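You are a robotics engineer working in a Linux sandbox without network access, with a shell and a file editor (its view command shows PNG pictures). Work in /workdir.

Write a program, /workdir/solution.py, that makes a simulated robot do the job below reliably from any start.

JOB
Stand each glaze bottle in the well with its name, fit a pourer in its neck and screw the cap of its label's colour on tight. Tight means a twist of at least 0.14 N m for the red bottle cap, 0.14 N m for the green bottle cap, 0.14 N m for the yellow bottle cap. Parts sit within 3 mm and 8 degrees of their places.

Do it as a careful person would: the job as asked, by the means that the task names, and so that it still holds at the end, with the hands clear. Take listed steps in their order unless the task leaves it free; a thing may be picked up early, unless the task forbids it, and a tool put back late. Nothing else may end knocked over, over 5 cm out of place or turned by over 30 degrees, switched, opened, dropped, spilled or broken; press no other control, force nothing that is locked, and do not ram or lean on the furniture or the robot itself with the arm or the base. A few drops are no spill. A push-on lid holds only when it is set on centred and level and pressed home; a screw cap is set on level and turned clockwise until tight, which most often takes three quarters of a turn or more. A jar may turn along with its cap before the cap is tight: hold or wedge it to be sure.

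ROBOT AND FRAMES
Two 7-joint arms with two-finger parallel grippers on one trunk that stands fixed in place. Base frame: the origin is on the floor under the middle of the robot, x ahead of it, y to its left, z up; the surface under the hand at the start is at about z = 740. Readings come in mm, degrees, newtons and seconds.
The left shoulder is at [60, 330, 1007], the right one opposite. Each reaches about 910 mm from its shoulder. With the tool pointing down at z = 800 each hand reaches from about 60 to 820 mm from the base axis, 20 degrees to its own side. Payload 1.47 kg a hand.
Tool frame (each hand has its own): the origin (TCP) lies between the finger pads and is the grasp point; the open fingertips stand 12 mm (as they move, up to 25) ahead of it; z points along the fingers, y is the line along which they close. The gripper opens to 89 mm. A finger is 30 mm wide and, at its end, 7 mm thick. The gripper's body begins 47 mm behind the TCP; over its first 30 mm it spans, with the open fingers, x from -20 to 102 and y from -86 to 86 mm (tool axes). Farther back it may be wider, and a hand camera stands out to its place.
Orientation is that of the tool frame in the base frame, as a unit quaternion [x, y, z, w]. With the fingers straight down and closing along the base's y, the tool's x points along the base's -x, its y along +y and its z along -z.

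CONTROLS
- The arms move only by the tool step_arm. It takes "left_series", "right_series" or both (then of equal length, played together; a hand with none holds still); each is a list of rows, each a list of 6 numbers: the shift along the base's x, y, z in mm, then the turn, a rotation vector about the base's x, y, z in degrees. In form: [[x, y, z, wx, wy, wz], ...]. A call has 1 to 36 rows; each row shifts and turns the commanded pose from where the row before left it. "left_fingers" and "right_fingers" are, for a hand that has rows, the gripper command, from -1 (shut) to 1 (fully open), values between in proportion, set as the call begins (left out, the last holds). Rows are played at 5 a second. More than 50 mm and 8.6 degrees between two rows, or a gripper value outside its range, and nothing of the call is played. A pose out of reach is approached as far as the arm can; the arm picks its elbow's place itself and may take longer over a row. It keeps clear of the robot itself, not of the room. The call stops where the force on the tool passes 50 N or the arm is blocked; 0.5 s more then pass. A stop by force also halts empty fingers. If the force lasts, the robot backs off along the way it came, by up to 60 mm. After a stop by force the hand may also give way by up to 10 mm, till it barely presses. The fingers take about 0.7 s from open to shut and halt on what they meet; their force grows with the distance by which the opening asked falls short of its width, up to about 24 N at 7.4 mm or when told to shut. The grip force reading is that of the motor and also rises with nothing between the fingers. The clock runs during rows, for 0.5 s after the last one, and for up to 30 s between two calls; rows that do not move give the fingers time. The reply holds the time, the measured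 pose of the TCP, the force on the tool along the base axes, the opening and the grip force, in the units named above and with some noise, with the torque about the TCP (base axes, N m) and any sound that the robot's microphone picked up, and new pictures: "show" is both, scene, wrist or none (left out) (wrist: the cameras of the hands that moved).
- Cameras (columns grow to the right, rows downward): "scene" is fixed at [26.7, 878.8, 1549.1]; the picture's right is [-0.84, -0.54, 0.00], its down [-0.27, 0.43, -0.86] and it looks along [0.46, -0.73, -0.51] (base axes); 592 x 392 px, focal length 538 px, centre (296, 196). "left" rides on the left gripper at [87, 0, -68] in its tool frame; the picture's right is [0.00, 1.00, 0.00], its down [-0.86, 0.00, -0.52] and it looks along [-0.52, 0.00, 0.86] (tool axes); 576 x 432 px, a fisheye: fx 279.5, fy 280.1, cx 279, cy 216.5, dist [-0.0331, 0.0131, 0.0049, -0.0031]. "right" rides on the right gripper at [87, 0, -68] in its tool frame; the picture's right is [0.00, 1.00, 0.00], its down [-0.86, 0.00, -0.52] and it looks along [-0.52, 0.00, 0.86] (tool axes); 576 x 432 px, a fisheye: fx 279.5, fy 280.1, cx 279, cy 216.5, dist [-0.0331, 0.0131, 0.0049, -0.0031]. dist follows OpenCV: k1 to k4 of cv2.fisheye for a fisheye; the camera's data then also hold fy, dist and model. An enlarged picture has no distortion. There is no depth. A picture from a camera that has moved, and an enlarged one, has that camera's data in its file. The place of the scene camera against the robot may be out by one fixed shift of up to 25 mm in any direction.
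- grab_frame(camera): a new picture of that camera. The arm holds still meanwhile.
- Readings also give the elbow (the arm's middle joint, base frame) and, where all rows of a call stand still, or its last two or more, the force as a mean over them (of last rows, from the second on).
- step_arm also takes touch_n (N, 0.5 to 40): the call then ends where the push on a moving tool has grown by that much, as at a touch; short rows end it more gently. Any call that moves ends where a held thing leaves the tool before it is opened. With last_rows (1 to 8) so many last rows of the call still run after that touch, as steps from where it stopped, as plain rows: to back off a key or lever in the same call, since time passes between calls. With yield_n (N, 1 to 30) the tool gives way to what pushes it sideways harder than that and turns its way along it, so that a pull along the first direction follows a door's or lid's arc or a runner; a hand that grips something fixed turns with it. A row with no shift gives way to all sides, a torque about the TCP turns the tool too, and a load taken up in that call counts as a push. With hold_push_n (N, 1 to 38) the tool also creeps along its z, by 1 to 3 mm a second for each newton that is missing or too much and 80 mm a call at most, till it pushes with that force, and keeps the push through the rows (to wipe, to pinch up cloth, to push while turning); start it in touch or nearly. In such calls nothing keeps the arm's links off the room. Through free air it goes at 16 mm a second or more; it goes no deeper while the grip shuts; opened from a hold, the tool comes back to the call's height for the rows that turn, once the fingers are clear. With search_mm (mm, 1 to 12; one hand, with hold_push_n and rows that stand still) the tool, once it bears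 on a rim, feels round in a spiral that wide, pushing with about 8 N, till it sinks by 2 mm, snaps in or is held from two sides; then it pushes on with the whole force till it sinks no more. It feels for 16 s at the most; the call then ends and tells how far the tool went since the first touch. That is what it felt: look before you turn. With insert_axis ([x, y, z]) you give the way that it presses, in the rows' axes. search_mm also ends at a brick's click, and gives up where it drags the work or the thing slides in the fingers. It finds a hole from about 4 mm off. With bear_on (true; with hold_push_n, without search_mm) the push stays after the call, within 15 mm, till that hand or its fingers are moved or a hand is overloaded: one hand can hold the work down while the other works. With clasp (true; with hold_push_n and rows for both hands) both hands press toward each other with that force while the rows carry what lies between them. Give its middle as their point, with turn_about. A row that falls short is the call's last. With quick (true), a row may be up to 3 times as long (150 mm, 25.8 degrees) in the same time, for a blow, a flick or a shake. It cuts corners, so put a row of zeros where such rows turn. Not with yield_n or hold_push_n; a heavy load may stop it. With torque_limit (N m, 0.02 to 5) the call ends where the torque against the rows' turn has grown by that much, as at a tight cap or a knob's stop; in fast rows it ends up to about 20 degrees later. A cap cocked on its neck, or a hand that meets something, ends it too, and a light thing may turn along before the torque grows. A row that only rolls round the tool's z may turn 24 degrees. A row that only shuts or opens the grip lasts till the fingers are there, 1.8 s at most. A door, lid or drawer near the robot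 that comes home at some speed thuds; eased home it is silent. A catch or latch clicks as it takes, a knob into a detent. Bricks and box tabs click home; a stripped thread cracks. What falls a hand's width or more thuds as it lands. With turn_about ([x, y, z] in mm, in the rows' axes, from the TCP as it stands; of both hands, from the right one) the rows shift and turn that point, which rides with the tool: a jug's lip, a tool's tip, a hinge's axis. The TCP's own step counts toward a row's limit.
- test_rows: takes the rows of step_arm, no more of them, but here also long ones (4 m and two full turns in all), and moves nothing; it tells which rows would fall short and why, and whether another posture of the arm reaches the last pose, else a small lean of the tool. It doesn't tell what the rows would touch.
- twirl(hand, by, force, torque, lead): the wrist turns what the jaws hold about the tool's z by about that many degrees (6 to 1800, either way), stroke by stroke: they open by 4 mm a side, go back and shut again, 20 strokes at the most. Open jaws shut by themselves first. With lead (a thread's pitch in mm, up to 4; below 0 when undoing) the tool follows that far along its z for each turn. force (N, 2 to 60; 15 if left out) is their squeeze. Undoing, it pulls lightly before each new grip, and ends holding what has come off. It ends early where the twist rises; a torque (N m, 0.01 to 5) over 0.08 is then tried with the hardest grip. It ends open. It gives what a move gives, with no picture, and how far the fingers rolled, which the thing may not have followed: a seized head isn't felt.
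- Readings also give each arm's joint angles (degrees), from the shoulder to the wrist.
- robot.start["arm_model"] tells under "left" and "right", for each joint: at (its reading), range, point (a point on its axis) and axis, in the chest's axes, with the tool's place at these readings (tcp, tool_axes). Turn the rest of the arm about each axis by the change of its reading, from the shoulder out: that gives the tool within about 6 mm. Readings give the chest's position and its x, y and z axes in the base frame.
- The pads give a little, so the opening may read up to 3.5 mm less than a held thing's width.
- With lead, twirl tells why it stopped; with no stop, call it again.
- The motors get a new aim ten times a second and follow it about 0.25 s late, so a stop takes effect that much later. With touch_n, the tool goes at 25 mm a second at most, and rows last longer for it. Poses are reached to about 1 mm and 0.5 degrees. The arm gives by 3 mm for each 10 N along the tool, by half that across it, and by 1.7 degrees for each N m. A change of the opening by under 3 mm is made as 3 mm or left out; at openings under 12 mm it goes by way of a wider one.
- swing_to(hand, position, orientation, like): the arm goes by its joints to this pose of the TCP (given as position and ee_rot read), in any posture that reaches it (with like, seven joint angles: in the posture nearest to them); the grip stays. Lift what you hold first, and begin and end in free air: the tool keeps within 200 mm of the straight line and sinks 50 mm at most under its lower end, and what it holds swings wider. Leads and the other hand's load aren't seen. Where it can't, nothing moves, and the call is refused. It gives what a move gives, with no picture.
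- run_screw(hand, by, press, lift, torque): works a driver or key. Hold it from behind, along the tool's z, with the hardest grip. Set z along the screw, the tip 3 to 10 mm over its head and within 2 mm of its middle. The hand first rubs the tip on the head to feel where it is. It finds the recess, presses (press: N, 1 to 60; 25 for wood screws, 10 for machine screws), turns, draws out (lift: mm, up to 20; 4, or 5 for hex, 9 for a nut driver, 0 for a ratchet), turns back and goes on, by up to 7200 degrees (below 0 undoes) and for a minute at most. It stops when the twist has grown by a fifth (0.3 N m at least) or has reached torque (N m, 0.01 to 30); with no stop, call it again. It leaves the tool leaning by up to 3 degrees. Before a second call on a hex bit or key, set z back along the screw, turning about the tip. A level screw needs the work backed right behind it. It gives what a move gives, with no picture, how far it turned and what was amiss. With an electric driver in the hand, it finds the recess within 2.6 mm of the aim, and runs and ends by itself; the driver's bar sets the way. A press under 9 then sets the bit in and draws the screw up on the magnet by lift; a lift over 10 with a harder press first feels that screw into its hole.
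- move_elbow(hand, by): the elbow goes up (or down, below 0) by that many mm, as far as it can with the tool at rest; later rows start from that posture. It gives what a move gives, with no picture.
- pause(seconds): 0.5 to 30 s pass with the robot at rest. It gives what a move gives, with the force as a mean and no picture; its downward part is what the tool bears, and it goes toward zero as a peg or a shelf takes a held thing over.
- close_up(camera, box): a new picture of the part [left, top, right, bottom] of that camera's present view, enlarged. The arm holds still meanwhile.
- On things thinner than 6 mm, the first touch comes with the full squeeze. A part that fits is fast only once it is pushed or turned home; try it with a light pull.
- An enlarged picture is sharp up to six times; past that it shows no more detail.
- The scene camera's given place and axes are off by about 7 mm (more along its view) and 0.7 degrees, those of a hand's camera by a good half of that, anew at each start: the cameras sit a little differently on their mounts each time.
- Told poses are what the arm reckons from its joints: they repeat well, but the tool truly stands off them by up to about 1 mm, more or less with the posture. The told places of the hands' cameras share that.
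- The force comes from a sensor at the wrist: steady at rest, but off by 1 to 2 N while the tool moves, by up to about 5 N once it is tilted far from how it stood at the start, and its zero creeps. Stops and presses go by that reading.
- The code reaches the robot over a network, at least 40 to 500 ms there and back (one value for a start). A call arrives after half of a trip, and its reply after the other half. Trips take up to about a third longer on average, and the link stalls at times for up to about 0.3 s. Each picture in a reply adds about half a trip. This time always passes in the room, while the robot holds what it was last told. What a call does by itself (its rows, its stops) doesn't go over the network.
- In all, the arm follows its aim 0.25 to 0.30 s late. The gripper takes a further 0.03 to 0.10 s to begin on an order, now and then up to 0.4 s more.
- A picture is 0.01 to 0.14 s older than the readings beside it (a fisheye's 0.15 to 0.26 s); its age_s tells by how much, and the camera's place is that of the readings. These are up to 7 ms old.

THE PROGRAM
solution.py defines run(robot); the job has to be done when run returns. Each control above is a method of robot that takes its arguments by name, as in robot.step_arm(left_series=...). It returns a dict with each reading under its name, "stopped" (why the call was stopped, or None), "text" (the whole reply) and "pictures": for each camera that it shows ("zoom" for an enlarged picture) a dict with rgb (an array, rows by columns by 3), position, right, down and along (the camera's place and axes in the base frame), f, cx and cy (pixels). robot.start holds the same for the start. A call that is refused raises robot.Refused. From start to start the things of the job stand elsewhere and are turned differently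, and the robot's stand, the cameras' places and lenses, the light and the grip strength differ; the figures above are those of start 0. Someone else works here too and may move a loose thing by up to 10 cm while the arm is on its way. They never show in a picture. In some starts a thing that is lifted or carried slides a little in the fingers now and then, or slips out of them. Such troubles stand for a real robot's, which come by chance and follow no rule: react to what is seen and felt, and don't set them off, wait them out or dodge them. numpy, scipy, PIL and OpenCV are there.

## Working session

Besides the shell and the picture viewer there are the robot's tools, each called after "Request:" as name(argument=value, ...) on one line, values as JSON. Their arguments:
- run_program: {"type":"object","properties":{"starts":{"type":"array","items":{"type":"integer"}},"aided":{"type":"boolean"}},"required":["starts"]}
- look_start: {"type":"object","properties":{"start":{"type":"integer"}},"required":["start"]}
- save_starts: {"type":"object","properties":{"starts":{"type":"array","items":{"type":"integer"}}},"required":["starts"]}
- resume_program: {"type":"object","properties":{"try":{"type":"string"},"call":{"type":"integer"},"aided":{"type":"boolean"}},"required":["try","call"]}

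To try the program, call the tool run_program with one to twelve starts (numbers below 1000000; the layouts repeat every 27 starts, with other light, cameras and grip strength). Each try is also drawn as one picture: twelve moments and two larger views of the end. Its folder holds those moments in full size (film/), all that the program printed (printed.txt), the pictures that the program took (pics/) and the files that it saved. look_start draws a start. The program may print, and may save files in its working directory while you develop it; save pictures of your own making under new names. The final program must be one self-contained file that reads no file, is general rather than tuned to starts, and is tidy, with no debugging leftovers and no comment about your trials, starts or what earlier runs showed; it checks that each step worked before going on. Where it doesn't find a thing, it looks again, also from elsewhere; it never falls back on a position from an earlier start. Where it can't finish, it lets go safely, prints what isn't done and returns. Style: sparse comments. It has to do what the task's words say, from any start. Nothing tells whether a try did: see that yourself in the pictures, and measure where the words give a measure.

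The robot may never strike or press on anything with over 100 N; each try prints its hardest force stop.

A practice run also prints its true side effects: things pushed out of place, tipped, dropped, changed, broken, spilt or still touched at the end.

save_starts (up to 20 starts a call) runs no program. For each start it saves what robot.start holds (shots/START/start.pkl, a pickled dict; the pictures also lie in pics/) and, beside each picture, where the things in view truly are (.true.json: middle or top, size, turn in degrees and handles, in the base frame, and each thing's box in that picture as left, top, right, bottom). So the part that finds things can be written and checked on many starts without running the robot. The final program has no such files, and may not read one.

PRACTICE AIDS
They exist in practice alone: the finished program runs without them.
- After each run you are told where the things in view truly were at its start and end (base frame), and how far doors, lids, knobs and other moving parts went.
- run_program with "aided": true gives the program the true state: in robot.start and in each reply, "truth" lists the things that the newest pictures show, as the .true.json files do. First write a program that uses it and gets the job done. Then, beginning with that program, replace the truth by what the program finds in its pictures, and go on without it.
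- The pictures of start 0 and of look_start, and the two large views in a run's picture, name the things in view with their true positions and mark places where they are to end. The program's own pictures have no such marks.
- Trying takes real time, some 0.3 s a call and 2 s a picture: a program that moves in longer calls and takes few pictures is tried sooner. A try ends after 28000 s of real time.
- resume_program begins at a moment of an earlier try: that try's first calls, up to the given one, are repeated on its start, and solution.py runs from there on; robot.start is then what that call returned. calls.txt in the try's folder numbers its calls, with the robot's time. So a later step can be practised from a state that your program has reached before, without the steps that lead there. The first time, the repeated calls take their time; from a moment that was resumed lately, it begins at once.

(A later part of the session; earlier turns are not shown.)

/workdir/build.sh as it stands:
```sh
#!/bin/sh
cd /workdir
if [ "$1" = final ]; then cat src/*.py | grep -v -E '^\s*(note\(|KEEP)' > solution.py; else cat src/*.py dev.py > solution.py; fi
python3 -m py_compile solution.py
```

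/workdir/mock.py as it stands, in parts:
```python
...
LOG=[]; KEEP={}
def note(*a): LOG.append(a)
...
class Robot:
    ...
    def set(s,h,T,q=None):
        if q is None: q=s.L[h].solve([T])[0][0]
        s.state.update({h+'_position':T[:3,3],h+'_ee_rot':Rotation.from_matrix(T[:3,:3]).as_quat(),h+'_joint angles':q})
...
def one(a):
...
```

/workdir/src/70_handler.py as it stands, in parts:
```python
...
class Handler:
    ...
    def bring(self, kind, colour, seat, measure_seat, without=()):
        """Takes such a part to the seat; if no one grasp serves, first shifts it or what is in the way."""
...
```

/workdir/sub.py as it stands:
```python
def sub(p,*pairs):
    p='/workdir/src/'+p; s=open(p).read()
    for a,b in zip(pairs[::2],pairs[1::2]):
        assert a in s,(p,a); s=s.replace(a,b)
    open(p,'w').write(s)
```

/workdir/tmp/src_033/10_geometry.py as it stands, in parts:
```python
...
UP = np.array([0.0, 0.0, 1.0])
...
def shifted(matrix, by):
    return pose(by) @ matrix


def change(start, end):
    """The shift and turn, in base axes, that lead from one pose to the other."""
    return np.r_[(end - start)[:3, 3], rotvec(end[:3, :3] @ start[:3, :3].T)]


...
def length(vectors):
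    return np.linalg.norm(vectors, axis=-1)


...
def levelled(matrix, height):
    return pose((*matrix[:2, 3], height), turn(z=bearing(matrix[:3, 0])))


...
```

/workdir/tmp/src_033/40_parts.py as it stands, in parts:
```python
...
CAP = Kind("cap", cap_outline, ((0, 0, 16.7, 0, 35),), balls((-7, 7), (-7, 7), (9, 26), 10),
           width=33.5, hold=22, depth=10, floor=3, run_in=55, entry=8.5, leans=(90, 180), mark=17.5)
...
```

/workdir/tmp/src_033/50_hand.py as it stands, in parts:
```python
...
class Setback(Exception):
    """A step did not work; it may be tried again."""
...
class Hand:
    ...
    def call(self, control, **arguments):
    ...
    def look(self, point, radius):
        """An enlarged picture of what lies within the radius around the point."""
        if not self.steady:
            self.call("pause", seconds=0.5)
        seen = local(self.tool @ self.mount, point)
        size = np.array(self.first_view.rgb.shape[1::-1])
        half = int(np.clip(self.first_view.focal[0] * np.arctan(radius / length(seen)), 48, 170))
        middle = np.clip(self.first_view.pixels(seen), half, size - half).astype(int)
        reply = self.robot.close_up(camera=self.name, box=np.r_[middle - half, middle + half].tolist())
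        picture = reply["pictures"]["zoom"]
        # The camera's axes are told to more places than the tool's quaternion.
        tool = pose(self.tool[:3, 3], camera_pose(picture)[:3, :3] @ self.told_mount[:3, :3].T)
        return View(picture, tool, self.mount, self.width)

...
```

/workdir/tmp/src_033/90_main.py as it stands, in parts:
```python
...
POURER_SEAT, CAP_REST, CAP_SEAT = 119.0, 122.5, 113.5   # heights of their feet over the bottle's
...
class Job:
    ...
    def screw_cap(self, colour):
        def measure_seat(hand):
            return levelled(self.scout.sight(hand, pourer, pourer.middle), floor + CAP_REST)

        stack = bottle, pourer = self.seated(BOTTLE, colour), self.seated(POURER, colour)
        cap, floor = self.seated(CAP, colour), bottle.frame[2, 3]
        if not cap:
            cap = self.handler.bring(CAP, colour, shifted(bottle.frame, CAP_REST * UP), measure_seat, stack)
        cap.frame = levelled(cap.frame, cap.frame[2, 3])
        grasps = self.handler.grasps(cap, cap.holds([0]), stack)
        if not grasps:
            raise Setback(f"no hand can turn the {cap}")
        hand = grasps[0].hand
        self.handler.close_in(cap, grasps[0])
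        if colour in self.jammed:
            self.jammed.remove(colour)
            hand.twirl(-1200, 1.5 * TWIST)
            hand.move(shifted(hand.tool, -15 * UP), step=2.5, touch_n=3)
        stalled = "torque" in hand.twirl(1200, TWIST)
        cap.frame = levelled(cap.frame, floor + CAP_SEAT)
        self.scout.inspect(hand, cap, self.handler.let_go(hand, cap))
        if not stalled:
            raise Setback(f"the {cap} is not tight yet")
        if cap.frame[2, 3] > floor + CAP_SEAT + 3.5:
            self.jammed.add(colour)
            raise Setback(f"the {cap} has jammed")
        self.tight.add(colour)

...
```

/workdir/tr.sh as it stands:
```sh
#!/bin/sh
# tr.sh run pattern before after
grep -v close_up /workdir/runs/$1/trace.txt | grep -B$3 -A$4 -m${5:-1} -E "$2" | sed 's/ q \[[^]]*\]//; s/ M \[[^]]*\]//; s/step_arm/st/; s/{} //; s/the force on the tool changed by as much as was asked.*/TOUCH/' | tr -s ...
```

```bash
cd /workdir && cat > tmp/p.py <<'E'
from sub import sub
sub('90_main.py','''            cap = self.handler.bring(CAP, colour, shifted(bottle.frame, CAP_REST * UP), measure_seat, stack)
''','''            cap = self.handler.bring(CAP, colour, levelled(pourer.frame, floor + CAP_REST), measure_seat, stack)
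''')
sub('50_hand.py','''            self.call("pause", seconds=0.5)
            raise Setback(stopped)
''','''            self.call("pause", seconds=0.5)
            raise Setback(stopped)
        note("SHORT", change(self.tool, goal)) if length(change(self.tool, goal)) > 4 else None
        if length(change(self.tool, goal)) > 12:
            raise Setback(f"the {self.name} hand fell short of {goal[:3, 3].round()}")
''')
E
PYTHONPATH=. python3 tmp/p.py; cat mock.py
```

```text
"""Offline planner test: a robot that follows commands exactly, with perfect perception."""
import glob,sys,pickle,time,os
os.environ['OMP_NUM_THREADS']=os.environ['OPENBLAS_NUM_THREADS']='1'
from tools import *
exec(''.join(open(f).read() for f in sorted(glob.glob('/workdir/src/*.py'))))
np.set_printoptions(precision=0,suppress=True,linewidth=170)
LOG=[]; KEEP={}
def note(*a): LOG.append(a)
class REC: n=0
class Robot:
    class Refused(Exception): pass
    def __init__(s,start): s.start=start; s.state=dict(start); s.L={h:Linkage(start,h) for h in('left','right')}
    def set(s,h,T,q=None):
        if q is None: q=s.L[h].solve([T])[0][0]
        s.state.update({h+'_position':T[:3,3],h+'_ee_rot':Rotation.from_matrix(T[:3,:3]).as_quat(),h+'_joint angles':q})
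    def reply(s,stopped=None): return dict(s.state,stopped=stopped,**{'fingers rolled':1000})
    def pause(s,**k): return s.reply()
    def twirl(s,**k): return s.reply('torque')
    def swing_to(s,hand,position,orientation,like):
        q=np.array(s.state[hand+'_joint angles'],float); P=s.L[hand].chain(np.linspace(q,like,20))[2][:,:3,3]
        d=length(P[:,None]-np.linspace(P[0],P[-1],40)).min(1).max(); sink=min(P[0,2],P[-1,2])-P[:,2].min()
        if d>180 or sink>40: LOG.append(('wide',round(d),round(sink),q,np.array(like)))
        s.set(hand,pose(position,Rotation.from_quat(orientation).as_matrix()),like); return s.reply()
    def step_arm(s,**k):
        for h,H in zip(('left','right'),s.job.hands):
            if h+'_series' in k:
                T=tool_pose(s.state,h); w=np.sum(k[h+'_series'],0)
                if k.get('touch_n')==10: w[2]+=8
                G=pose(T[:3,3]+w[:3],turn(*w[3:])@T[:3,:3])
                s.set(h,G,s.L[h].follow(np.array(s.state[h+'_joint angles'],float),[between(T,G,x) for x in np.linspace(0,1,2+int(length(w)/15))])[0][-1])
            if h+'_fingers' in k:
                w=(k[h+'_fingers']+1)*44.5
                s.state[h+'_width']=w or min(s.job.room.parts,key=lambda p:length((p.middle if p.fallen else place(p.frame,p.kind.hold*UP))-place(T,15*UP))).width
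        return s.reply()
Hand.look=lambda *a:None
Scout.locate=lambda s,part,views:part.frame
Scout.measure_slide=lambda s,hand:0.
Scout.inspect=lambda *a:None
def search(s,kind,colour,near=None):
    if not s.room.lacks(kind,colour): return
    p=s.room.lost[0]; p.fallen=lean(p.frame)>10; p.frame=shifted(p.frame,(TABLE-p.lowest)*UP)
    for point in s.lookouts(near):
        with suppress(Setback):
            min(s.hands,key=lambda hand:length(point-hand.linkage.shoulder)).overlook(point,400); break
    s.room.parts.append(p)
Scout.search=search
def fit(views,outline,arrange,slack,*a): return arrange(np.zeros(len(slack))),1.
ROOMS={}
for f in sorted(glob.glob('/workdir/runs/*/log.pkl'))[30:]:
    n=int(f.split('start')[1].split('/')[0])%27
    if n not in ROOMS and not os.path.exists('/workdir/tmp/rooms.pkl'):
        D=pickle.load(open(f,'rb'))
        if 'room' in D['keep']: ROOMS[n]=D['keep']['room']
if ROOMS: pickle.dump(ROOMS,open('/workdir/tmp/rooms.pkl','wb'))
ROOMS=pickle.load(open('/workdir/tmp/rooms.pkl','rb'))
def make(n):
    S=load(n); R=Robot(S); job=R.job=Job(R); room=job.room; del LOG[:]
    if n%27 in ROOMS: room.rack,room.wells,room.wall,room.leaflet=ROOMS[n%27]
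    else:
        r=find_rack(job.hands[1].first_view)[0]; room.rack=pose((round((r[0,3]-25)/50)*50+25,round((r[1,3]-80+15)/50)*50-15,786))
        room.wells=dict(zip(COLOURS,WELL_PLACES)); room.wall=420; room.leaflet=room.rack@pose((250,0,-46))
    for t in truth(n):
        w=t['name'].split(); K={'bottle':BOTTLE,'cap':CAP,'pourer':POURER}.get(w[-1])
        if K: room.parts.append(Part(K,{'cherry':'red','apple':'green','chilli':'yellow','white':None}.get(w[0],w[0]),pose((*t['centre'][:2],740),turn(z=t['yaw']*(K is BOTTLE)))))
    def survey():
        for h in job.hands: h.rack=room.rack; R.set(h.name,h.tool); h.call("pause"); h.parking=h.read("joint angles")
        for h in job.hands: h.park()
    job.scout.survey=survey
    return job
def play(job):
    import io,contextlib
    o=io.StringIO()
    with contextlib.redirect_stdout(o):
        try: job.survey(); job.work()
        except Setback as e: print(e)
        job.finish()
    return sorted(set(o.getvalue().strip().split('\n'))-{''})
def one(a):
    n,seed=a; job=make(n); what=''; t=time.time()
    if seed:
        rng=np.random.default_rng(abs(seed)*100+n); p=job.room.parts[rng.integers(9)]; home=p.middle.copy()
        for _ in range(100):
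            f=shifted(p.frame,turn(z=rng.uniform(0,360))[:,0]*rng.uniform(50,100))
            if distance(job.room.solids([p])[1:],f[:3,3]+11*UP)>{BOTTLE:33,CAP:17,POURER:12}[p.kind]+15: p.frame=f; break
        what=f'{p} {p.frame[:2,3]} rel {p.frame[:2,3]-job.room.rack[:2,3]}'
        if seed<0:
            base=p.middle.copy(); tilt=rng.choice(p.kind.leans)
            for _ in range(100):
                q=resting(p.kind,p.colour,home*(1,1,0)+740*UP+turn(z=rng.uniform(0,360))[:,0]*rng.uniform(0,70),rng.uniform(0,360),tilt)
                B=np.array(q.kind.bulk,float)
                if np.min(distance(job.room.solids([p])[1:],place(q.frame,B[:,:3]))-B[:,3])>2: break
            p.frame,p.fallen=q.frame,True
            what=f'{p} lean {tilt} head {bearing(p.frame[:3,2]):.0f} {p.middle[:2]} rel {p.middle[:2]-job.room.rack[:2,3]}'
    out=play(job)
    return n,seed,what,round(time.time()-t),sum(l[0]=='RELAY' for l in LOG),max([l[4]+l[5] for l in LOG if l[0]=='grasp']+[0]),[o for o in out if 'Not done' not in o][:3]+[l for l in LOG if l[0]=='wide' or l[0]=='way' and l[1]>60],any('Not done' in o for o in out)
if __name__=='__main__':
    import multiprocessing as mp
    seeds=eval(sys.argv[1]); ns=eval(sys.argv[2]) if len(sys.argv)>2 else range(27); T=[]
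    for r in mp.Pool(os.cpu_count()).imap(one,[(n,s) for s in seeds for n in ns]):
        T.append(r[3])
        if r[4]>(r[1]<0)*(1+('180' in r[2] or '117' in r[2])) or r[6]: print(*r,flush=True)
    print(len(T),'runs, seconds',np.percentile(T,(50,100)))
```

```bash
cd /workdir && cat > t42.py <<'E'
import mock,sys
from mock import *
for a in eval(sys.argv[1]):
    r=one(a); print(r)
    seen=set()
    for l in LOG:
        if l[0] in('STEP','grasp','RELAY','SETBACK') and str(l) not in seen: seen.add(str(l)); print('  ',*l)
E
(timeout 550 python3 t42.py "[(9,-4)]" > tmp/a.txt 2>&1 &) ; timeout 550 python3 t42.py "[(10,-4)]"; sleep 3; cat tmp/a.txt
```

```text
(10, -4, 'white pourer lean 90 head -104 [645. -13.] rel [70. 52.]', 22, 0, 53, ['cherry: no hand can take the white pourer to its place'], True)
   STEP stand it in its well yellow
   grasp yellow bottle [718.  41.] left 6 8 tilt 10 open 68
   STEP stand it in its well green
   grasp green bottle [478. 166.] left 0 2 tilt 0 open 68
   STEP stand it in its well red
   grasp red bottle [582. 192.] left 2 2 tilt 0 open 68
   STEP fit its pourer yellow
   grasp yellow pourer [ 473. -125.] right 2 0 tilt 0 open 34
   STEP fit its pourer green
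   grasp green pourer [ 699. -240.] right 1 1 tilt 0 open 34
   STEP fit its pourer red
   SETBACK no hand can take the white pourer to its place
   STEP screw its cap on yellow
   grasp yellow cap [ 810. -391.] right 18 11 tilt 20 open 55.5
   STEP screw its cap on green
   grasp green cap [ 743. -427.] right 26 27 tilt 40 open 55.5
(9, -4, 'white pourer lean 90 head 20 [ 698. -460.] rel [ 122. -346.]', 22, 1, 30, ['cherry: no hand can take the white pourer to its place'], True)
   STEP stand it in its well yellow
   grasp yellow bottle [667. 192.] left 16 14 tilt 20 open 68
   STEP stand it in its well green
   grasp green bottle [694. -24.] left 5 8 tilt 10 open 68
   STEP stand it in its well red
   grasp red bottle [501. 160.] left 1 2 tilt 0 open 68
   STEP fit its pourer yellow
   grasp yellow pourer [ 750. -155.] right 1 0 tilt 0 open 34
   STEP fit its pourer green
   grasp green pourer [ 543. -376.] right 4 3 tilt 5 open 34
   STEP fit its pourer red
   grasp yellow cap [ 701. -357.] right 4 5 tilt 5 open 55.5
   RELAY [ 577. -374.] 0 0
   SETBACK no hand can take the white pourer to its place
   STEP screw its cap on yellow
   grasp yellow cap [ 577. -374.] right 5 3 tilt 5 open 55.5
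   STEP screw its cap on green
   grasp green cap [ 681. -173.] right 1 1 tilt 0 open 55.5
```

```bash
cd /workdir && ./build.sh
```

```text
(no output)
```

Request:
run_program(starts=[407,409,413,414,416,418,424,426,427,429,430,431])

```text
start 407: the program ran to its end; ended at 852 s after 426 calls; force stops 0; side effects: none; picture: runs/035_start407/film.png
truly, at the start (base frame, mm): cherry glaze bottle middle [779.0, 61.0, 804.0], turned -122.0 degrees; white pourer middle [795.0, -504.0, 752.0], turned 20.0 degrees; apple glaze bottle middle [621.0, 26.0, 804.0], turned -85.0 degrees; white pourer middle [747.0, -481.0, 752.0], turned -135.0 degrees; chilli glaze bottle middle [631.0, 117.0, 804.0], turned 63.0 degrees; white pourer middle [726.0, -167.0, 752.0], turned 150.0 degrees; red bottle cap middle [614.0, -368.0, 757.0], turned 106.0 degrees; green bottle cap middle [693.0, -355.0, 757.0], turned 89.0 degrees; yellow bottle cap middle [652.0, -95.0, 757.0], turned 88.0 degrees; bottling leaflet middle [873.0, -208.0, 873.0], turned -94.0 degrees; ripe cherry middle [583.0, 288.0, 754.0], turned -115.0 degrees
truly, at the end (base frame, mm): cherry glaze bottle middle [575.0, -85.0, 816.0], turned 179.0 degrees; white pourer middle [576.0, -246.0, 883.0], turned 97.0 degrees; apple glaze bottle middle [575.0, -165.0, 816.0], turned 2.0 degrees; white pourer middle [575.0, -85.0, 883.0], turned 166.0 degrees; chilli glaze bottle middle [575.0, -246.0, 816.0], turned 0.0 degrees; red bottle cap middle [575.0, -85.0, 883.0], turned 136.0 degrees; green bottle cap middle [575.0, -165.0, 883.0], turned 122.0 degrees; yellow bottle cap middle [575.0, -246.0, 883.0], turned 89.0 degrees; ripe cherry middle [583.0, 288.0, 754.0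], turned -115.0 degrees; ripe cherry middle [583.0, 340.0, 754.0], turned 178.0 degrees; ripe cherry middle [584.0, 393.0, 754.0], turned 111.0 degrees; shallow cherry dish middle [610.0, 340.0, 746.0], turned -90.0 degrees; ripe cherry middle [637.0, 289.0, 754.0], turned 44.0 degrees; ripe cherry middle [637.0, 339.0, 754.0], turned -23.0 degrees; ripe cherry middle [636.0, 390.0, 754.0], turned -90.0 degrees
chilli: the white pourer is not where it was

start 409: the program ran to its end; ended at 1023 s after 448 calls; force stops 0; side effects: none; picture: runs/035_start409/film.png
truly, at the start (base frame, mm): cherry glaze bottle middle [740.0, 162.0, 804.0], turned 137.0 degrees; white pourer middle [782.0, -242.0, 752.0], turned 13.0 degrees; apple glaze bottle middle [719.0, 32.0, 804.0], turned -128.0 degrees; white pourer middle [421.0, -155.0, 752.0], turned 74.0 degrees; chilli glaze bottle middle [711.0, -77.0, 804.0], turned -114.0 degrees; red bottle cap middle [719.0, -183.0, 757.0], turned 57.0 degrees; green bottle cap middle [844.0, -394.0, 757.0], turned 34.0 degrees; yellow bottle cap middle [492.0, -304.0, 757.0], turned 56.0 degrees; ripe cherry middle [583.0, 388.0, 754.0], turned -115.0 degrees; ripe cherry middle [637.0, 389.0, 754.0], turned 44.0 degrees; ripe cherry middle [583.0, 440.0, 754.0], turned 178.0 degrees; brass thumb nut middle [723.0, 352.0, 759.0], turned -90.0 degrees
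truly, at the end (base frame, mm): cherry glaze bottle middle [575.0, 15.0, 816.0], turned -2.0 degrees; white pourer middle [574.0, 14.0, 883.0], turned 43.0 degrees; apple glaze bottle middle [575.0, -65.0, 816.0], turned -178.0 degrees; white pourer middle [575.0, -65.0, 883.0], turned 103.0 degrees; chilli glaze bottle middle [575.0, -145.0, 816.0], turned -88.0 degrees; red bottle cap middle [575.0, 15.0, 883.0], turned 85.0 degrees; green bottle cap middle [575.0, -65.0, 883.0], turned -12.0 degrees; yellow bottle cap middle [575.0, -145.0, 883.0], turned 59.0 degrees; ripe cherry middle [583.0, 388.0, 754.0], turned -115.0 degrees; ripe cherry middle [583.0, 440.0, 754.0], turned 178.0 degrees; ripe cherry middle [637.0, 389.0, 754.0], turned 44.0 degrees; ripe cherry middle [584.0, 493.0, 754.0], turned 111.0 degrees; shallow cherry dish middle [610.0, 440.0, 746.0], turned -90.0 degrees; ripe cherry middle [637.0, 439.0, 754.0], turned -23.0 degrees
cherry: the red bottle left the fingers

start 413: the program ran to its end; ended at 784 s after 428 calls; force stops 0; side effects: none; picture: runs/035_start413/film.png
truly, at the start (base frame, mm): cherry glaze bottle middle [652.0, 33.0, 804.0], turned -153.0 degrees; white pourer middle [881.0, -469.0, 752.0], turned 84.0 degrees; apple glaze bottle middle [772.0, 26.0, 804.0], turned -22.0 degrees; white pourer middle [545.0, -407.0, 752.0], turned 156.0 degrees; chilli glaze bottle middle [452.0, -169.0, 804.0], turned 75.0 degrees; white pourer middle [676.0, -174.0, 752.0], turned -142.0 degrees; red bottle cap middle [719.0, -241.0, 757.0], turned 7.0 degrees; green bottle cap middle [669.0, -119.0, 757.0], turned 174.0 degrees; yellow bottle cap middle [646.0, -472.0, 757.0], turned 134.0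 degrees; ripe cherry middle [583.0, 288.0, 754.0], turned -115.0 degrees; ripe cherry middle [637.0, 290.0, 754.0], turned 44.0 degrees; ripe cherry middle [583.0, 341.0, 754.0], turned 178.0 degrees; shallow cherry dish middle [610.0, 340.0, 746.0], turned -90.0 degrees; ripe cherry middle [637.0, 339.0, 754.0], turned -23.0 degrees; brass thumb nut middle [723.0, 252.0, 759.0], turned -90.0 degrees; ripe cherry middle [584.0, 393.0, 754.0], turned 111.0 degrees
truly, at the end (base frame, mm): cherry glaze bottle middle [575.0, -84.0, 816.0], turned -179.0 degrees; white pourer middle [575.0, -84.0, 883.0], turned 41.0 degrees; apple glaze bottle middle [575.0, -165.0, 816.0], turned -88.0 degrees; white pourer middle [575.0, -165.0, 883.0], turned -171.0 degrees; chilli glaze bottle middle [575.0, -245.0, 816.0], turned 89.0 degrees; white pourer middle [575.0, -245.0, 883.0], turned -115.0 degrees; red bottle cap middle [575.0, -84.0, 883.0], turned 33.0 degrees; green bottle cap middle [575.0, -165.0, 883.0], turned 177.0 degrees; yellow bottle cap middle [575.0, -245.0, 883.0], turned 88.0 degrees; ripe cherry middle [583.0, 288.0, 754.0], turned -115.0 degrees; ripe cherry middle [583.0, 341.0, 754.0], turned 178.0 degrees; ripe cherry middle [584.0, 393.0, 754.0], turned 111.0 degrees; shallow cherry dish middle [610.0, 340.0, 746.0], turned -90.0 degrees; ripe cherry middle [637.0, 290.0, 754.0], turned 44.0 degrees; ripe cherry middle [637.0, 339.0, 754.0], turned -23.0 degrees; ripe cherry middle [636.0, 390.0, 754.0], turned -90.0 degrees
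cherry: the red cap is not where it was

start 414: the program ran to its end; ended at 880 s after 408 calls; force stops 0; side effects: none; picture: runs/035_start414/film.png
truly, at the start (base frame, mm): cherry glaze bottle middle [501.0, 160.0, 804.0], turned -178.0 degrees; white pourer middle [688.0, -451.0, 752.0], turned 78.0 degrees; apple glaze bottle middle [694.0, -24.0, 804.0], turned -117.0 degrees; white pourer middle [750.0, -155.0, 752.0], turned -71.0 degrees; chilli glaze bottle middle [667.0, 192.0, 804.0], turned -95.0 degrees; white pourer middle [543.0, -376.0, 752.0], turned -61.0 degrees; red bottle cap middle [516.0, -255.0, 757.0], turned 154.0 degrees; green bottle cap middle [681.0, -173.0, 757.0], turned 17.0 degrees; yellow bottle cap middle [701.0, -357.0, 757.0], turned -178.0 degrees; ripe cherry middle [583.0, 338.0, 754.0], turned -115.0 degrees
truly, at the end (base frame, mm): cherry glaze bottle middle [575.0, -35.0, 816.0], turned 90.0 degrees; white pourer middle [575.0, -35.0, 883.0], turned 107.0 degrees; apple glaze bottle middle [575.0, -115.0, 816.0], turned -178.0 degrees; chilli glaze bottle middle [575.0, -194.0, 816.0], turned -89.0 degrees; white pourer middle [575.0, -115.0, 883.0], turned 47.0 degrees; red bottle cap middle [575.0, -35.0, 883.0], turned -71.0 degrees; green bottle cap middle [575.0, -115.0, 883.0], turned 18.0 degrees; yellow bottle cap middle [575.0, -194.0, 883.0], turned -147.0 degrees; ripe cherry middle [583.0, 338.0, 754.0], turned -115.0 degrees; ripe cherry middle [583.0, 391.0, 754.0], turned 178.0 degrees; ripe cherry middle [584.0, 443.0, 754.0], turned 111.0 degrees; shallow cherry dish middle [610.0, 390.0, 746.0], turned -90.0 degrees; ripe cherry middle [637.0, 389.0, 754.0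], turned -23.0 degrees; ripe cherry middle [635.0, 440.0, 754.0], turned -90.0 degrees

start 416: the program ran to its end; ended at 820 s after 453 calls; force stops 0; side effects: none; picture: runs/035_start416/film.png
truly, at the start (base frame, mm): cherry glaze bottle middle [693.0, -259.0, 804.0], turned 102.0 degrees; white pourer middle [615.0, -187.0, 752.0], turned 142.0 degrees; apple glaze bottle middle [549.0, 53.0, 804.0], turned -101.0 degrees; white pourer middle [730.0, -583.0, 752.0], turned 159.0 degrees; chilli glaze bottle middle [612.0, -65.0, 804.0], turned 4.0 degrees; white pourer middle [664.0, -405.0, 752.0], turned -179.0 degrees; red bottle cap middle [409.0, -314.0, 757.0], turned 34.0 degrees; green bottle cap middle [563.0, -466.0, 757.0], turned -143.0 degrees; yellow bottle cap middle [498.0, -474.0, 757.0], turned 44.0 degrees; ripe cherry middle [533.0, 238.0, 754.0], turned -115.0 degrees; ripe cherry middle [587.0, 239.0, 754.0], turned 44.0 degrees; ripe cherry middle [533.0, 290.0, 754.0], turned 178.0 degrees; shallow cherry dish middle [560.0, 290.0, 746.0], turned -90.0 degrees; ripe cherry middle [587.0, 289.0, 754.0], turned -23.0 degrees; brass thumb nut middle [673.0, 202.0, 759.0], turned -90.0 degrees
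truly, at the end (base frame, mm): cherry glaze bottle middle [525.0, -135.0, 816.0], turned 90.0 degrees; white pourer middle [525.0, -295.0, 883.0], turned 127.0 degrees; apple glaze bottle middle [525.0, -215.0, 816.0], turned -89.0 degrees; white pourer middle [526.0, -216.0, 883.0], turned 99.0 degrees; chilli glaze bottle middle [525.0, -295.0, 816.0], turned 1.0 degrees; white pourer middle [526.0, -135.0, 883.0], turned -150.0 degrees; red bottle cap middle [525.0, -135.0, 883.0], turned 80.0 degrees; green bottle cap middle [525.0, -215.0, 883.0], turned -39.0 degrees; yellow bottle cap middle [525.0, -295.0, 883.0], turned 76.0 degrees; ripe cherry middle [533.0, 290.0, 754.0], turned 178.0 degrees; ripe cherry middle [534.0, 343.0, 754.0], turned 111.0 degrees; ripe cherry middle [533.0, 238.0, 754.0], turned -115.0 degrees; shallow cherry dish middle [560.0, 290.0, 746.0], turned -90.0 degrees; ripe cherry middle [587.0, 289.0, 754.0], turned -23.0 degrees; ripe cherry middle [586.0, 340.0, 754.0], turned -90.0 degrees; ripe cherry middle [587.0, 239.0, 754.0], turned 44.0 degrees
apple: the green bottle left the fingers
apple: the green cap is not where it was

start 418: the program ran to its end; ended at 882 s after 399 calls; force stops 0; side effects: none; picture: runs/035_start418/film.png
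truly, at the start (base frame, mm): cherry glaze bottle middle [412.0, 72.0, 804.0], turned -92.0 degrees; white pourer middle [777.0, -506.0, 752.0], turned 145.0 degrees; apple glaze bottle middle [618.0, 30.0, 804.0], turned 50.0 degrees; white pourer middle [616.0, -454.0, 752.0], turned 162.0 degrees; chilli glaze bottle middle [611.0, 177.0, 804.0], turned -36.0 degrees; white pourer middle [503.0, -388.0, 752.0], turned 180.0 degrees; red bottle cap middle [655.0, -361.0, 757.0], turned 52.0 degrees; green bottle cap middle [391.0, -202.0, 757.0], turned -7.0 degrees; yellow bottle cap middle [662.0, -174.0, 757.0], turned -157.0 degrees; ripe cherry middle [533.0, 288.0, 754.0], turned -115.0 degrees; ripe cherry middle [587.0, 290.0, 754.0], turned 44.0 degrees; ripe cherry middle [533.0, 341.0, 754.0], turned 178.0 degrees; shallow cherry dish middle [560.0, 340.0, 746.0], turned -90.0 degrees; ripe cherry middle [587.0, 339.0, 754.0], turned -23.0 degrees; brass thumb nut middle [673.0, 252.0, 759.0], turned -90.0 degrees; ripe cherry middle [534.0, 393.0, 754.0], turned 111.0 degrees
truly, at the end (base frame, mm): cherry glaze bottle middle [525.0, -85.0, 816.0], turned -178.0 degrees; white pourer middle [525.0, -85.0, 883.0], turned 72.0 degrees; apple glaze bottle middle [525.0, -165.0, 816.0], turned 1.0 degrees; white pourer middle [525.0, -165.0, 883.0], turned 164.0 degrees; chilli glaze bottle middle [526.0, -245.0, 816.0], turned -89.0 degrees; white pourer middle [526.0, -246.0, 883.0], turned -149.0 degrees; red bottle cap middle [525.0, -85.0, 883.0], turned 100.0 degrees; green bottle cap middle [525.0, -165.0, 883.0], turned -35.0 degrees; yellow bottle cap middle [526.0, -245.0, 883.0], turned -155.0 degrees; ripe cherry middle [533.0, 288.0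, 754.0], turned -115.0 degrees; ripe cherry middle [533.0, 341.0, 754.0], turned 178.0 degrees; ripe cherry middle [534.0, 393.0, 754.0], turned 111.0 degrees; shallow cherry dish middle [560.0, 340.0, 746.0], turned -90.0 degrees; ripe cherry middle [587.0, 290.0, 754.0], turned 44.0 degrees; ripe cherry middle [587.0, 339.0, 754.0], turned -23.0 degrees; ripe cherry middle [586.0, 390.0, 754.0], turned -90.0 degrees

start 424: the program ran to its end; ended at 744 s after 399 calls; force stops 0; side effects: none; picture: runs/035_start424/film.png
truly, at the start (base frame, mm): cherry glaze bottle middle [799.0, -34.0, 804.0], turned -89.0 degrees; white pourer middle [526.0, -174.0, 752.0], turned -132.0 degrees; apple glaze bottle middle [601.0, 157.0, 804.0], turned 138.0 degrees; white pourer middle [494.0, -407.0, 752.0], turned -137.0 degrees; chilli glaze bottle middle [669.0, 45.0, 804.0], turned -91.0 degrees; white pourer middle [870.0, -498.0, 752.0], turned -86.0 degrees; red bottle cap middle [729.0, -117.0, 757.0], turned -36.0 degrees; green bottle cap middle [762.0, -234.0, 757.0], turned 98.0 degrees; yellow bottle cap middle [762.0, -472.0, 757.0], turned 94.0 degrees
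truly, at the end (base frame, mm): cherry glaze bottle middle [625.0, -85.0, 816.0], turned -89.0 degrees; white pourer middle [625.0, -245.0, 883.0], turned 109.0 degrees; apple glaze bottle middle [625.0, -165.0, 816.0], turned 2.0 degrees; white pourer middle [625.0, -165.0, 883.0], turned -107.0 degrees; chilli glaze bottle middle [625.0, -245.0, 816.0], turned -89.0 degrees; white pourer middle [626.0, -85.0, 883.0], turned -116.0 degrees; red bottle cap middle [625.0, -85.0, 883.0], turned -36.0 degrees; green bottle cap middle [625.0, -165.0, 883.0], turned 121.0 degrees; yellow bottle cap middle [625.0, -245.0, 883.0], turned 137.0 degrees; ripe cherry middle [633.0, 288.0, 754.0], turned -115.0 degrees; ripe cherry middle [633.0, 341.0, 754.0], turned 178.0 degrees; ripe cherry middle [634.0, 393.0, 754.0], turned 111.0 degrees

start 426: the program ran to its end; ended at 896 s after 417 calls; force stops 0; side effects: none; picture: runs/035_start426/film.png
truly, at the start (base frame, mm): cherry glaze bottle middle [785.0, 157.0, 804.0], turned 93.0 degrees; white pourer middle [525.0, -165.0, 752.0], turned -83.0 degrees; apple glaze bottle middle [562.0, 121.0, 804.0], turned 140.0 degrees; white pourer middle [780.0, -68.0, 752.0], turned -5.0 degrees; chilli glaze bottle middle [683.0, 41.0, 804.0], turned -60.0 degrees; white pourer middle [666.0, -331.0, 752.0], turned 86.0 degrees; red bottle cap middle [522.0, -367.0, 757.0], turned 124.0 degrees; green bottle cap middle [724.0, -97.0, 757.0], turned -61.0 degrees; yellow bottle cap middle [637.0, -435.0, 757.0], turned 15.0 degrees
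truly, at the end (base frame, mm): cherry glaze bottle middle [625.0, -35.0, 816.0], turned 0.0 degrees; white pourer middle [626.0, -195.0, 883.0], turned -128.0 degrees; apple glaze bottle middle [625.0, -115.0, 816.0], turned -179.0 degrees; white pourer middle [625.0, -116.0, 883.0], turned -8.0 degrees; chilli glaze bottle middle [626.0, -195.0, 816.0], turned -90.0 degrees; white pourer middle [625.0, -35.0, 883.0], turned 116.0 degrees; red bottle cap middle [625.0, -35.0, 883.0], turned 138.0 degrees; green bottle cap middle [625.0, -115.0, 883.0], turned -59.0 degrees; yellow bottle cap middle [626.0, -195.0, 883.0], turned -16.0 degrees; ripe cherry middle [633.0, 338.0, 754.0], turned -115.0 degrees; ripe cherry middle [633.0, 391.0, 754.0], turned 178.0 degrees; ripe cherry middle [634.0, 443.0, 754.0], turned 111.0 degrees

start 427: the program ran to its end; ended at 826 s after 419 calls; force stops 0; side effects: none; picture: runs/035_start427/film.png
truly, at the start (base frame, mm): cherry glaze bottle middle [563.0, -74.0, 804.0], turned -71.0 degrees; white pourer middle [586.0, -277.0, 752.0], turned 1.0 degrees; apple glaze bottle middle [727.0, -354.0, 804.0], turned -179.0 degrees; white pourer middle [806.0, -155.0, 752.0], turned 62.0 degrees; chilli glaze bottle middle [720.0, 147.0, 804.0], turned -16.0 degrees; white pourer middle [769.0, -296.0, 752.0], turned 54.0 degrees; red bottle cap middle [570.0, -368.0, 757.0], turned -118.0 degrees; green bottle cap middle [850.0, -375.0, 757.0], turned -35.0 degrees; yellow bottle cap middle [639.0, -467.0, 757.0], turned -10.0 degrees
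truly, at the end (base frame, mm): cherry glaze bottle middle [675.0, -84.0, 816.0], turned 0.0 degrees; white pourer middle [675.0, -245.0, 883.0], turned 31.0 degrees; apple glaze bottle middle [675.0, -165.0, 816.0], turned -88.0 degrees; white pourer middle [675.0, -165.0, 883.0], turned 81.0 degrees; chilli glaze bottle middle [675.0, -245.0, 816.0], turned -178.0 degrees; red bottle cap middle [675.0, -84.0, 883.0], turned -89.0 degrees; green bottle cap middle [675.0, -165.0, 883.0], turned -18.0 degrees; yellow bottle cap middle [675.0, -245.0, 883.0], turned 23.0 degrees
cherry: the white pourer is not where it was

start 429: the program ran to its end; ended at 770 s after 416 calls; force stops 0; side effects: none; picture: runs/035_start429/film.png
truly, at the start (base frame, mm): cherry glaze bottle middle [530.0, 155.0, 804.0], turned -18.0 degrees; white pourer middle [726.0, -304.0, 752.0], turned -116.0 degrees; apple glaze bottle middle [672.0, 218.0, 804.0], turned -178.0 degrees; white pourer middle [765.0, 2.0, 752.0], turned -6.0 degrees; chilli glaze bottle middle [682.0, 152.0, 804.0], turned -10.0 degrees; white pourer middle [726.0, -170.0, 752.0], turned 120.0 degrees; red bottle cap middle [457.0, -229.0, 757.0], turned 90.0 degrees; green bottle cap middle [583.0, -253.0, 757.0], turned -75.0 degrees; yellow bottle cap middle [692.0, -85.0, 757.0], turned -79.0 degrees; ripe cherry middle [583.0, 388.0, 754.0], turned -115.0 degrees; ripe cherry middle [583.0, 441.0, 754.0], turned 178.0 degrees; ripe cherry middle [637.0, 390.0, 754.0], turned 44.0 degrees; shallow cherry dish middle [610.0, 440.0, 746.0], turned -90.0 degrees
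truly, at the end (base frame, mm): cherry glaze bottle middle [575.0, 15.0, 816.0], turned -89.0 degrees; white pourer middle [575.0, 15.0, 883.0], turned -83.0 degrees; apple glaze bottle middle [575.0, -65.0, 816.0], turned 90.0 degrees; white pourer middle [575.0, -65.0, 883.0], turned -24.0 degrees; chilli glaze bottle middle [575.0, -145.0, 816.0], turned 90.0 degrees; white pourer middle [575.0, -145.0, 883.0], turned 120.0 degrees; red bottle cap middle [575.0, 15.0, 883.0], turned 106.0 degrees; green bottle cap middle [575.0, -65.0, 883.0], turned -1.0 degrees; yellow bottle cap middle [575.0, -145.0, 883.0], turned -79.0 degrees; ripe cherry middle [583.0, 388.0, 754.0], turned -115.0 degrees; ripe cherry middle [583.0, 441.0, 754.0], turned 178.0 degrees; ripe cherry middle [637.0, 390.0, 754.0], turned 44.0 degrees; ripe cherry middle [584.0, 493.0, 754.0], turned 111.0 degrees; shallow cherry dish middle [610.0, 440.0, 746.0], turned -90.0 degrees; ripe cherry middle [637.0, 439.0, 754.0], turned -23.0 degrees

start 430: the program ran to its end; ended at 823 s after 413 calls; force stops 0; side effects: none; picture: runs/035_start430/film.png
truly, at the start (base frame, mm): cherry glaze bottle middle [468.0, 189.0, 804.0], turned -87.0 degrees; white pourer middle [631.0, -314.0, 752.0], turned -102.0 degrees; apple glaze bottle middle [660.0, 195.0, 804.0], turned -118.0 degrees; white pourer middle [676.0, -70.0, 752.0], turned 47.0 degrees; chilli glaze bottle middle [678.0, -137.0, 804.0], turned -157.0 degrees; white pourer middle [489.0, -248.0, 752.0], turned -117.0 degrees; red bottle cap middle [688.0, -331.0, 757.0], turned 134.0 degrees; green bottle cap middle [666.0, -237.0, 757.0], turned 48.0 degrees; yellow bottle cap middle [767.0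, -37.0, 757.0], turned 88.0 degrees; ripe cherry middle [583.0, 388.0, 754.0], turned -115.0 degrees; ripe cherry middle [637.0, 390.0, 754.0], turned 44.0 degrees
truly, at the end (base frame, mm): cherry glaze bottle middle [575.0, 16.0, 816.0], turned -180.0 degrees; white pourer middle [576.0, 16.0, 883.0], turned -41.0 degrees; apple glaze bottle middle [575.0, -64.0, 816.0], turned -179.0 degrees; white pourer middle [575.0, -145.0, 883.0], turned 47.0 degrees; chilli glaze bottle middle [575.0, -145.0, 816.0], turned -180.0 degrees; white pourer middle [575.0, -64.0, 883.0], turned -85.0 degrees; red bottle cap middle [575.0, 16.0, 883.0], turned 105.0 degrees; green bottle cap middle [575.0, -64.0, 883.0], turned 78.0 degrees; yellow bottle cap middle [575.0, -145.0, 883.0], turned 74.0 degrees; ripe cherry middle [583.0, 388.0, 754.0], turned -115.0 degrees; ripe cherry middle [583.0, 441.0, 754.0], turned 178.0 degrees; ripe cherry middle [637.0, 390.0, 754.0], turned 44.0 degrees; ripe cherry middle [584.0, 493.0, 754.0], turned 111.0 degrees; shallow cherry dish middle [610.0, 440.0, 746.0], turned -90.0 degrees; ripe cherry middle [637.0, 439.0, 754.0], turned -23.0 degrees

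start 431: the program ran to its end; ended at 979 s after 500 calls; force stops 0; side effects: none; picture: runs/035_start431/film.png
truly, at the start (base frame, mm): cherry glaze bottle middle [700.0, -44.0, 804.0], turned 32.0 degrees; white pourer middle [765.0, -194.0, 752.0], turned -19.0 degrees; apple glaze bottle middle [681.0, 92.0, 804.0], turned 40.0 degrees; white pourer middle [560.0, -260.0, 752.0], turned -121.0 degrees; chilli glaze bottle middle [773.0, 176.0, 804.0], turned 101.0 degrees; white pourer middle [570.0, -413.0, 752.0], turned -4.0 degrees; red bottle cap middle [768.0, -340.0, 757.0], turned 102.0 degrees; green bottle cap middle [855.0, -426.0, 757.0], turned 70.0 degrees; yellow bottle cap middle [721.0, -123.0, 757.0], turned 25.0 degrees
truly, at the end (base frame, mm): cherry glaze bottle middle [574.0, 15.0, 816.0], turned 1.0 degrees; apple glaze bottle middle [575.0, -65.0, 816.0], turned -88.0 degrees; white pourer middle [574.0, -145.0, 883.0], turned -98.0 degrees; chilli glaze bottle middle [574.0, -145.0, 816.0], turned 90.0 degrees; white pourer middle [575.0, -64.0, 883.0], turned 12.0 degrees; red bottle cap middle [574.0, 15.0, 883.0], turned 103.0 degrees; green bottle cap middle [575.0, -65.0, 883.0], turned 43.0 degrees; yellow bottle cap middle [574.0, -145.0, 883.0], turned 26.0 degrees; ripe cherry middle [583.0, 388.0, 754.0], turned -115.0 degrees; ripe cherry middle [583.0, 441.0, 754.0], turned 178.0 degrees; ripe cherry middle [637.0, 390.0, 754.0], turned 44.0 degrees; ripe cherry middle [584.0, 493.0, 754.0], turned 111.0 degrees; shallow cherry dish middle [610.0, 440.0, 746.0], turned -90.0 degrees; ripe cherry middle [637.0, 439.0, 754.0], turned -23.0 degrees
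apple: the green bottle left the fingers
cherry: the red cap is not where it was
```

```bash
cd /workdir; grep "SHORT" runs/035*/trace.txt | cut -c1-140 | head -20; grep -h "# twirl" runs/035*/trace.txt | sed 's/.*torque asked for//' | tr '\n' ' '; echo; grep -c "searched" runs/035*/trace.txt | grep -v ":0"; for s in 409 416 431; do ./tr.sh 035_start$s "left the fingers" 6 0; echo; done
```

```text
runs/035_start414/trace.txt:   # SHORT [ 0.3   0.26  6.69 -0.17  0.02  0.24]
runs/035_start427/trace.txt:   # SHORT [ 0.9  -0.3   7.8  -0.11 -0.46  0.12]
runs/035_start427/trace.txt:   # SHORT [ 0.44  0.36  7.7   0.29 -0.42 -0.  ]
runs/035_start429/trace.txt:   # SHORT [ 1.46  1.12  7.3   0.09 -0.33  0.  ]
runs/035_start430/trace.txt:   # SHORT [-0.06 -0.03  8.17  0.    0.    0.  ]
 1039.0  17.0  20.0  1040.0  1.0  17.0  7.0  1040.0  11.0  1.0  11.0  1.0  21.0  1.0  27.0  11.0  10.0  1.0  1.0  1040.0  10.0  1039.0  10.0  1.0  31.0  2.0  1.0  1.0  1040.0  2.0  10.0  1029.0  1.0  1041.0  11.0  31.0 
runs/035_start431/trace.txt:1
147 pause l 253.8 [738.2, 163.2, 833.5] F [0.6, 0.0, 0.4] w 67.5 
 # locate red bottle 0.74 [739.74 162.31 739.74] [-0.04 0.02 -0.11]
149 st l {'touch_n': 8} 256.2 [738.9, 163.8, 832.6] F [0.7, -0.1, 0.3] w 67.5 
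150 st l {'touch_n': 8} 257.4 [738.8, 163.7, 832.6] F [0.8, 0.0, 0.3] w 67.5 
151 st l {'left_fingers': -1.0} 259.0 [738.5, 163.3, 832.7] F [0.4, -0.3, 0.3] w 45.9 
152 st l 261.5 [739.3, 163.4, 894.2] F [0.1, 0.2, 1.6] w 0.0 stopped in row 4 (left hand): the held thing left the tool; the commanded pose is now the measured one
 # SETBACK the red bottle left the fingers

109 st r {'touch_n': 8} 141.0 [548.4, 52.6, 833.1] F [0.0, 0.1, -0.2] w 67.6 
110 st r {'touch_n': 8} 141.8 [550.0, 52.2, 833.1] F [0.0, 0.2, -0.2] w 67.6 
111 st r {'touch_n': 8} 142.6 [548.4, 52.7, 832.9] F [0.2, 0.0, -0.1] w 67.6 
112 st r {'touch_n': 8} 143.4 [549.4, 53.3, 834.4] F [0.0, 0.3, -0.2] w 67.6 
113 st r {'right_fingers': -1.0} 144.8 [549.0, 53.4, 834.4] F [0.8, -1.2, -0.1] w 46.0 
114 st r 146.4 [548.4, 52.3, 892.6] F [0.1, 0.4, -0.5] w 0.0 stopped in row 4 (right hand): the held thing left the tool; the commanded pose is now the measured one
 # SETBACK the green bottle left the fingers

 # locate green bottle 0.77 [681.42 92.02 739.65] [-0.11 0.11 -0.05]
110 st l {'left_fingers': -1.0} 166.0 [681.4, 91.7, 832.9] F [0.1, 0.0, 0.0] w 46.0 
111 st l 167.8 [682.0, 91.9, 893.0] F [0.2, -0.2, -3.5] w 46.0 
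112 pause l 169.0 [681.7, 92.1, 892.5] F [0.2, -0.1, -3.4] w 46.0 
 # slide green bottle 0.76 [-0.02 -0.03 -0.04]
114 st l 171.2 [680.7, 91.4, 959.7] F [0.0, 0.1, -0.4] w 0.0 stopped in row 5 (left hand): the held thing left the tool; the commanded pose is now the measured one
 # SETBACK the green bottle left the fingers
```

```bash
cd /workdir && grep -h " twirl " runs/035_start407/trace.txt runs/035_start409/trace.txt| cut -c1-400; grep -B3 SHORT runs/035_start430/trace.txt runs/035_start427/trace.txt | cut -c1-220; ./tr.sh 035_start431 searched 14 6
```

```text
318 twirl r {'by': 1200, 'torque': 0.25, 'lead': 3.0} 536.7 [575.4, -164.0, 903.3] F [0.4, 0.3, 0.0] M [-0.05, 0.07, 0.01] w 48.8 q [53, 22, -40, 105, 16, 59, 122] fingers rolled: 1039.0 strokes: 8 stopped: the twist at the wrist rose to the torque asked for
   # twirl the twist at the wrist rose to the torque asked for 1039.0
366 twirl l {'by': 1200, 'torque': 0.25, 'lead': 3.0} 666.2 [575.1, -84.8, 903.6] F [0.3, -0.5, 0.2] M [0.09, 0.03, 0.01] w 50.9 q [18, 47, 35, 66, -26, 74, -154] fingers rolled: 1060.0 strokes: 7
367 twirl l {'by': 1200, 'torque': 0.25, 'lead': 3.0} 688.2 [575.1, -84.8, 903.5] F [0.0, -0.2, 0.1] M [0.04, -0.01, 0.01] w 49.9 q [32, 43, 11, 66, -8, 71, -18] fingers rolled: 17.0 strokes: 2 stopped: the twist at the wrist rose to the torque asked for
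   # twirl the twist at the wrist rose to the torque asked for 17.0
418 twirl r {'by': 1200, 'torque': 0.25, 'lead': 3.0} 821.4 [575.1, -245.1, 903.8] F [0.1, 0.0, -0.1] M [-0.01, 0.01, 0.02] w 50.9 q [24, 14, -16, 111, 5, 56, 156] fingers rolled: 1050.0 strokes: 7
419 twirl r {'by': 1200, 'torque': 0.25, 'lead': 3.0} 843.2 [575.1, -245.0, 903.8] F [0.0, 0.1, -0.1] M [-0.02, 0.0, 0.01] w 50.9 q [10, 14, 0, 110, 0, 57, 13] fingers rolled: 20.0 strokes: 2 stopped: the twist at the wrist rose to the torque asked for
   # twirl the twist at the wrist rose to the torque asked for 20.0
328 twirl r {'by': 1200, 'torque': 0.25, 'lead': 3.0} 638.5 [574.6, -143.7, 903.9] F [0.5, 0.4, 0.3] M [-0.05, 0.08, 0.02] w 49.1 q [57, 23, -42, 104, 18, 60, 121] fingers rolled: 1040.0 strokes: 8 stopped: the twist at the wrist rose to the torque asked for
   # twirl the twist at the wrist rose to the torque asked for 1040.0
384 twirl l {'by': 1200, 'torque': 0.25, 'lead': 3.0} 808.6 [574.7, -64.7, 904.2] F [0.3, -0.8, -0.5] M [0.14, 0.03, -0.02] w 48.9 q [13, 44, 38, 73, -26, 71, -159] fingers rolled: 1080.0 strokes: 7
385 twirl l {'by': 1200, 'torque': 0.25, 'lead': 3.0} 829.6 [575.0, -64.6, 904.6] F [0.4, -0.7, -0.3] M [0.14, 0.04, -0.03] w 49.7 q [32, 39, 8, 73, -5, 68, 2] fingers rolled: 1.0 strokes: 2 stopped: the twist at the wrist rose to the torque asked for
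   # twirl the twist at the wrist rose to the torque asked for 1.0
440 twirl l {'by': 1200, 'torque': 0.25, 'lead': 3.0} 989.6 [574.2, 14.9, 903.8] F [-0.2, -1.1, -0.4] M [0.19, -0.04, -0.03] w 50.8 q [4, 35, 37, 86, -23, 67, -156] fingers rolled: 1070.0 strokes: 7
441 twirl l {'by': 1200, 'torque': 0.25, 'lead': 3.0} 1011.4 [574.1, 15.7, 903.2] F [0.1, -0.9, -0.3] M [0.16, 0.0, -0.02] w 50.8 q [22, 30, 12, 88, -7, 64, -14] fingers rolled: 17.0 strokes: 2 stopped: the twist at the wrist rose to the torque asked for
   # twirl the twist at the wrist rose to the torque asked for 17.0
runs/035_start430/trace.txt-286 pause l {} 410.7 [571.8, -142.2, 910.0] F [-0.1, -0.2, 0.3] M [0.04, -0.01, 0.03] w 47.7 q [38, 34, 6, 86, -5, 40, 1] 
runs/035_start430/trace.txt-287 close_up {'camera': 'left', 'box': [184, 206, 362, 384]}
runs/035_start430/trace.txt-288 step_arm l {} 412.5 [558.3, -129.5, 953.6] F [0.1, 0.1, -0.1] M [-0.01, 0.01, 0.0] w 47.7 q [37, 28, 7, 89, -4, 44, 1] 
runs/035_start430/trace.txt:   # SHORT [-0.06 -0.03  8.17  0.    0.    0.  ]
--
runs/035_start427/trace.txt-191 pause r {} 269.0 [675.7, -245.6, 909.0] F [-0.5, -0.7, 0.3] M [0.1, -0.08, 0.01] w 26.5 q [15, 33, -9, 82, 5, 66, 5] 
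runs/035_start427/trace.txt-192 close_up {'camera': 'right', 'box': [200, 208, 350, 358]}
runs/035_start427/trace.txt-193 step_arm r {} 270.7 [674.9, -245.1, 951.2] F [-0.4, -0.2, -0.1] M [0.03, -0.09, 0.01] w 26.5 q [14, 32, -9, 76, 5, 73, 5] 
runs/035_start427/trace.txt:   # SHORT [ 0.9  -0.3   7.8  -0.11 -0.46  0.12]
--
runs/035_start427/trace.txt-264 pause r {} 374.1 [675.8, -84.9, 908.9] F [-0.2, -0.9, 0.1] M [0.14, -0.03, 0.01] w 26.5 q [24, 42, -5, 66, 4, 71, 5] 
runs/035_start427/trace.txt-265 close_up {'camera': 'right', 'box': [200, 208, 350, 358]}
runs/035_start427/trace.txt-266 step_arm r {} 375.8 [675.1, -85.6, 951.2] F [-0.4, -0.6, -0.2] M [0.1, -0.06, 0.0] w 26.5 q [24, 42, -5, 59, 3, 79, 5] 
runs/035_start427/trace.txt:   # SHORT [ 0.44  0.36  7.7   0.29 -0.42 -0.  ]
 # rack 0.99 [ 0.12 -0.31 -0.04 0. 0. 0.04]
209 st l {'touch_n': 10} 319.9 [575.7, -65.6, 905.5] F [0.3, 0.1, -3.1] w 46.0 
210 st l {'touch_n': 8} 321.6 [574.3, -65.6, 883.6] F [0.2, 0.1, -3.2] w 46.0 
211 st l {'touch_n': 8} 322.5 [575.2, -66.9, 883.7] F [0.3, -0.4, -3.3] w 46.0 
212 st l {'touch_n': 8} 323.5 [576.0, -66.0, 883.6] F [0.3, -0.1, -3.4] w 46.0 
213 st l {'touch_n': 8} 324.4 [574.7, -65.8, 884.6] F [0.1, 0.0, -3.3] w 46.0 
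214 st l {'touch_n': 8} 325.4 [575.5, -66.5, 883.3] F [-0.2, -0.2, -3.3] w 46.0 
215 st l {'touch_n': 10} 327.5 [575.9, -66.1, 874.6] F [0.3, -0.2, -3.2] w 46.0 stopped in row 7 (left hand): TOUCH
 # lower green bottle [ 0.87 0.34 29.9 ]
216 pause l 328.7 [575.3, -66.3, 875.1] F [0.7, 0.8, -3.4] w 46.0 
 # slide green bottle 0.8 [ 0. -0.01 0.05]
218 st l {'hold_push_n': 12, 'search_mm': 3, 'insert_axis': [0, 0, -1]} 337.1 [573.4, -62.9, 844.7] F [1.6, -0.2, -2.6] w 46.0 stopped in row 2 (left hand): it sank and bears again, or is held from tw
219 pause l 338.3 [573.4, -62.9, 844.7] F [0.4, -0.3, -2.8] w 46.0 
 # slide green bottle 0.72 [-0.01 0.09 0.04]
 # searched green bottle [0.42 0.52 0.13]
221 st l {'left_fingers': 0.348314606741573} 341.2 [573.5, -62.8, 844.7] F [0.2, -0.1, -0.3] w 59.6 
222 pause l 342.5 [573.5, -62.8, 844.7] F [0.1, 0.1, 0.0] w 59.6 
224 st l 345.0 [571.9, -60.7, 929.6] F [0.0, 0.0, -0.1] w 59.6 
225 pause l 346.3 [572.0, -60.6, 929.3] F [0.0, 0.0, -0.1] w 59.6 
 # inspect green bottle 0.84 [-0.28 0.8 0.21 -0.09 -0.01 -0.15] [574.96 -64.54 815.85]
 # STEP fit its pourer yellow
```

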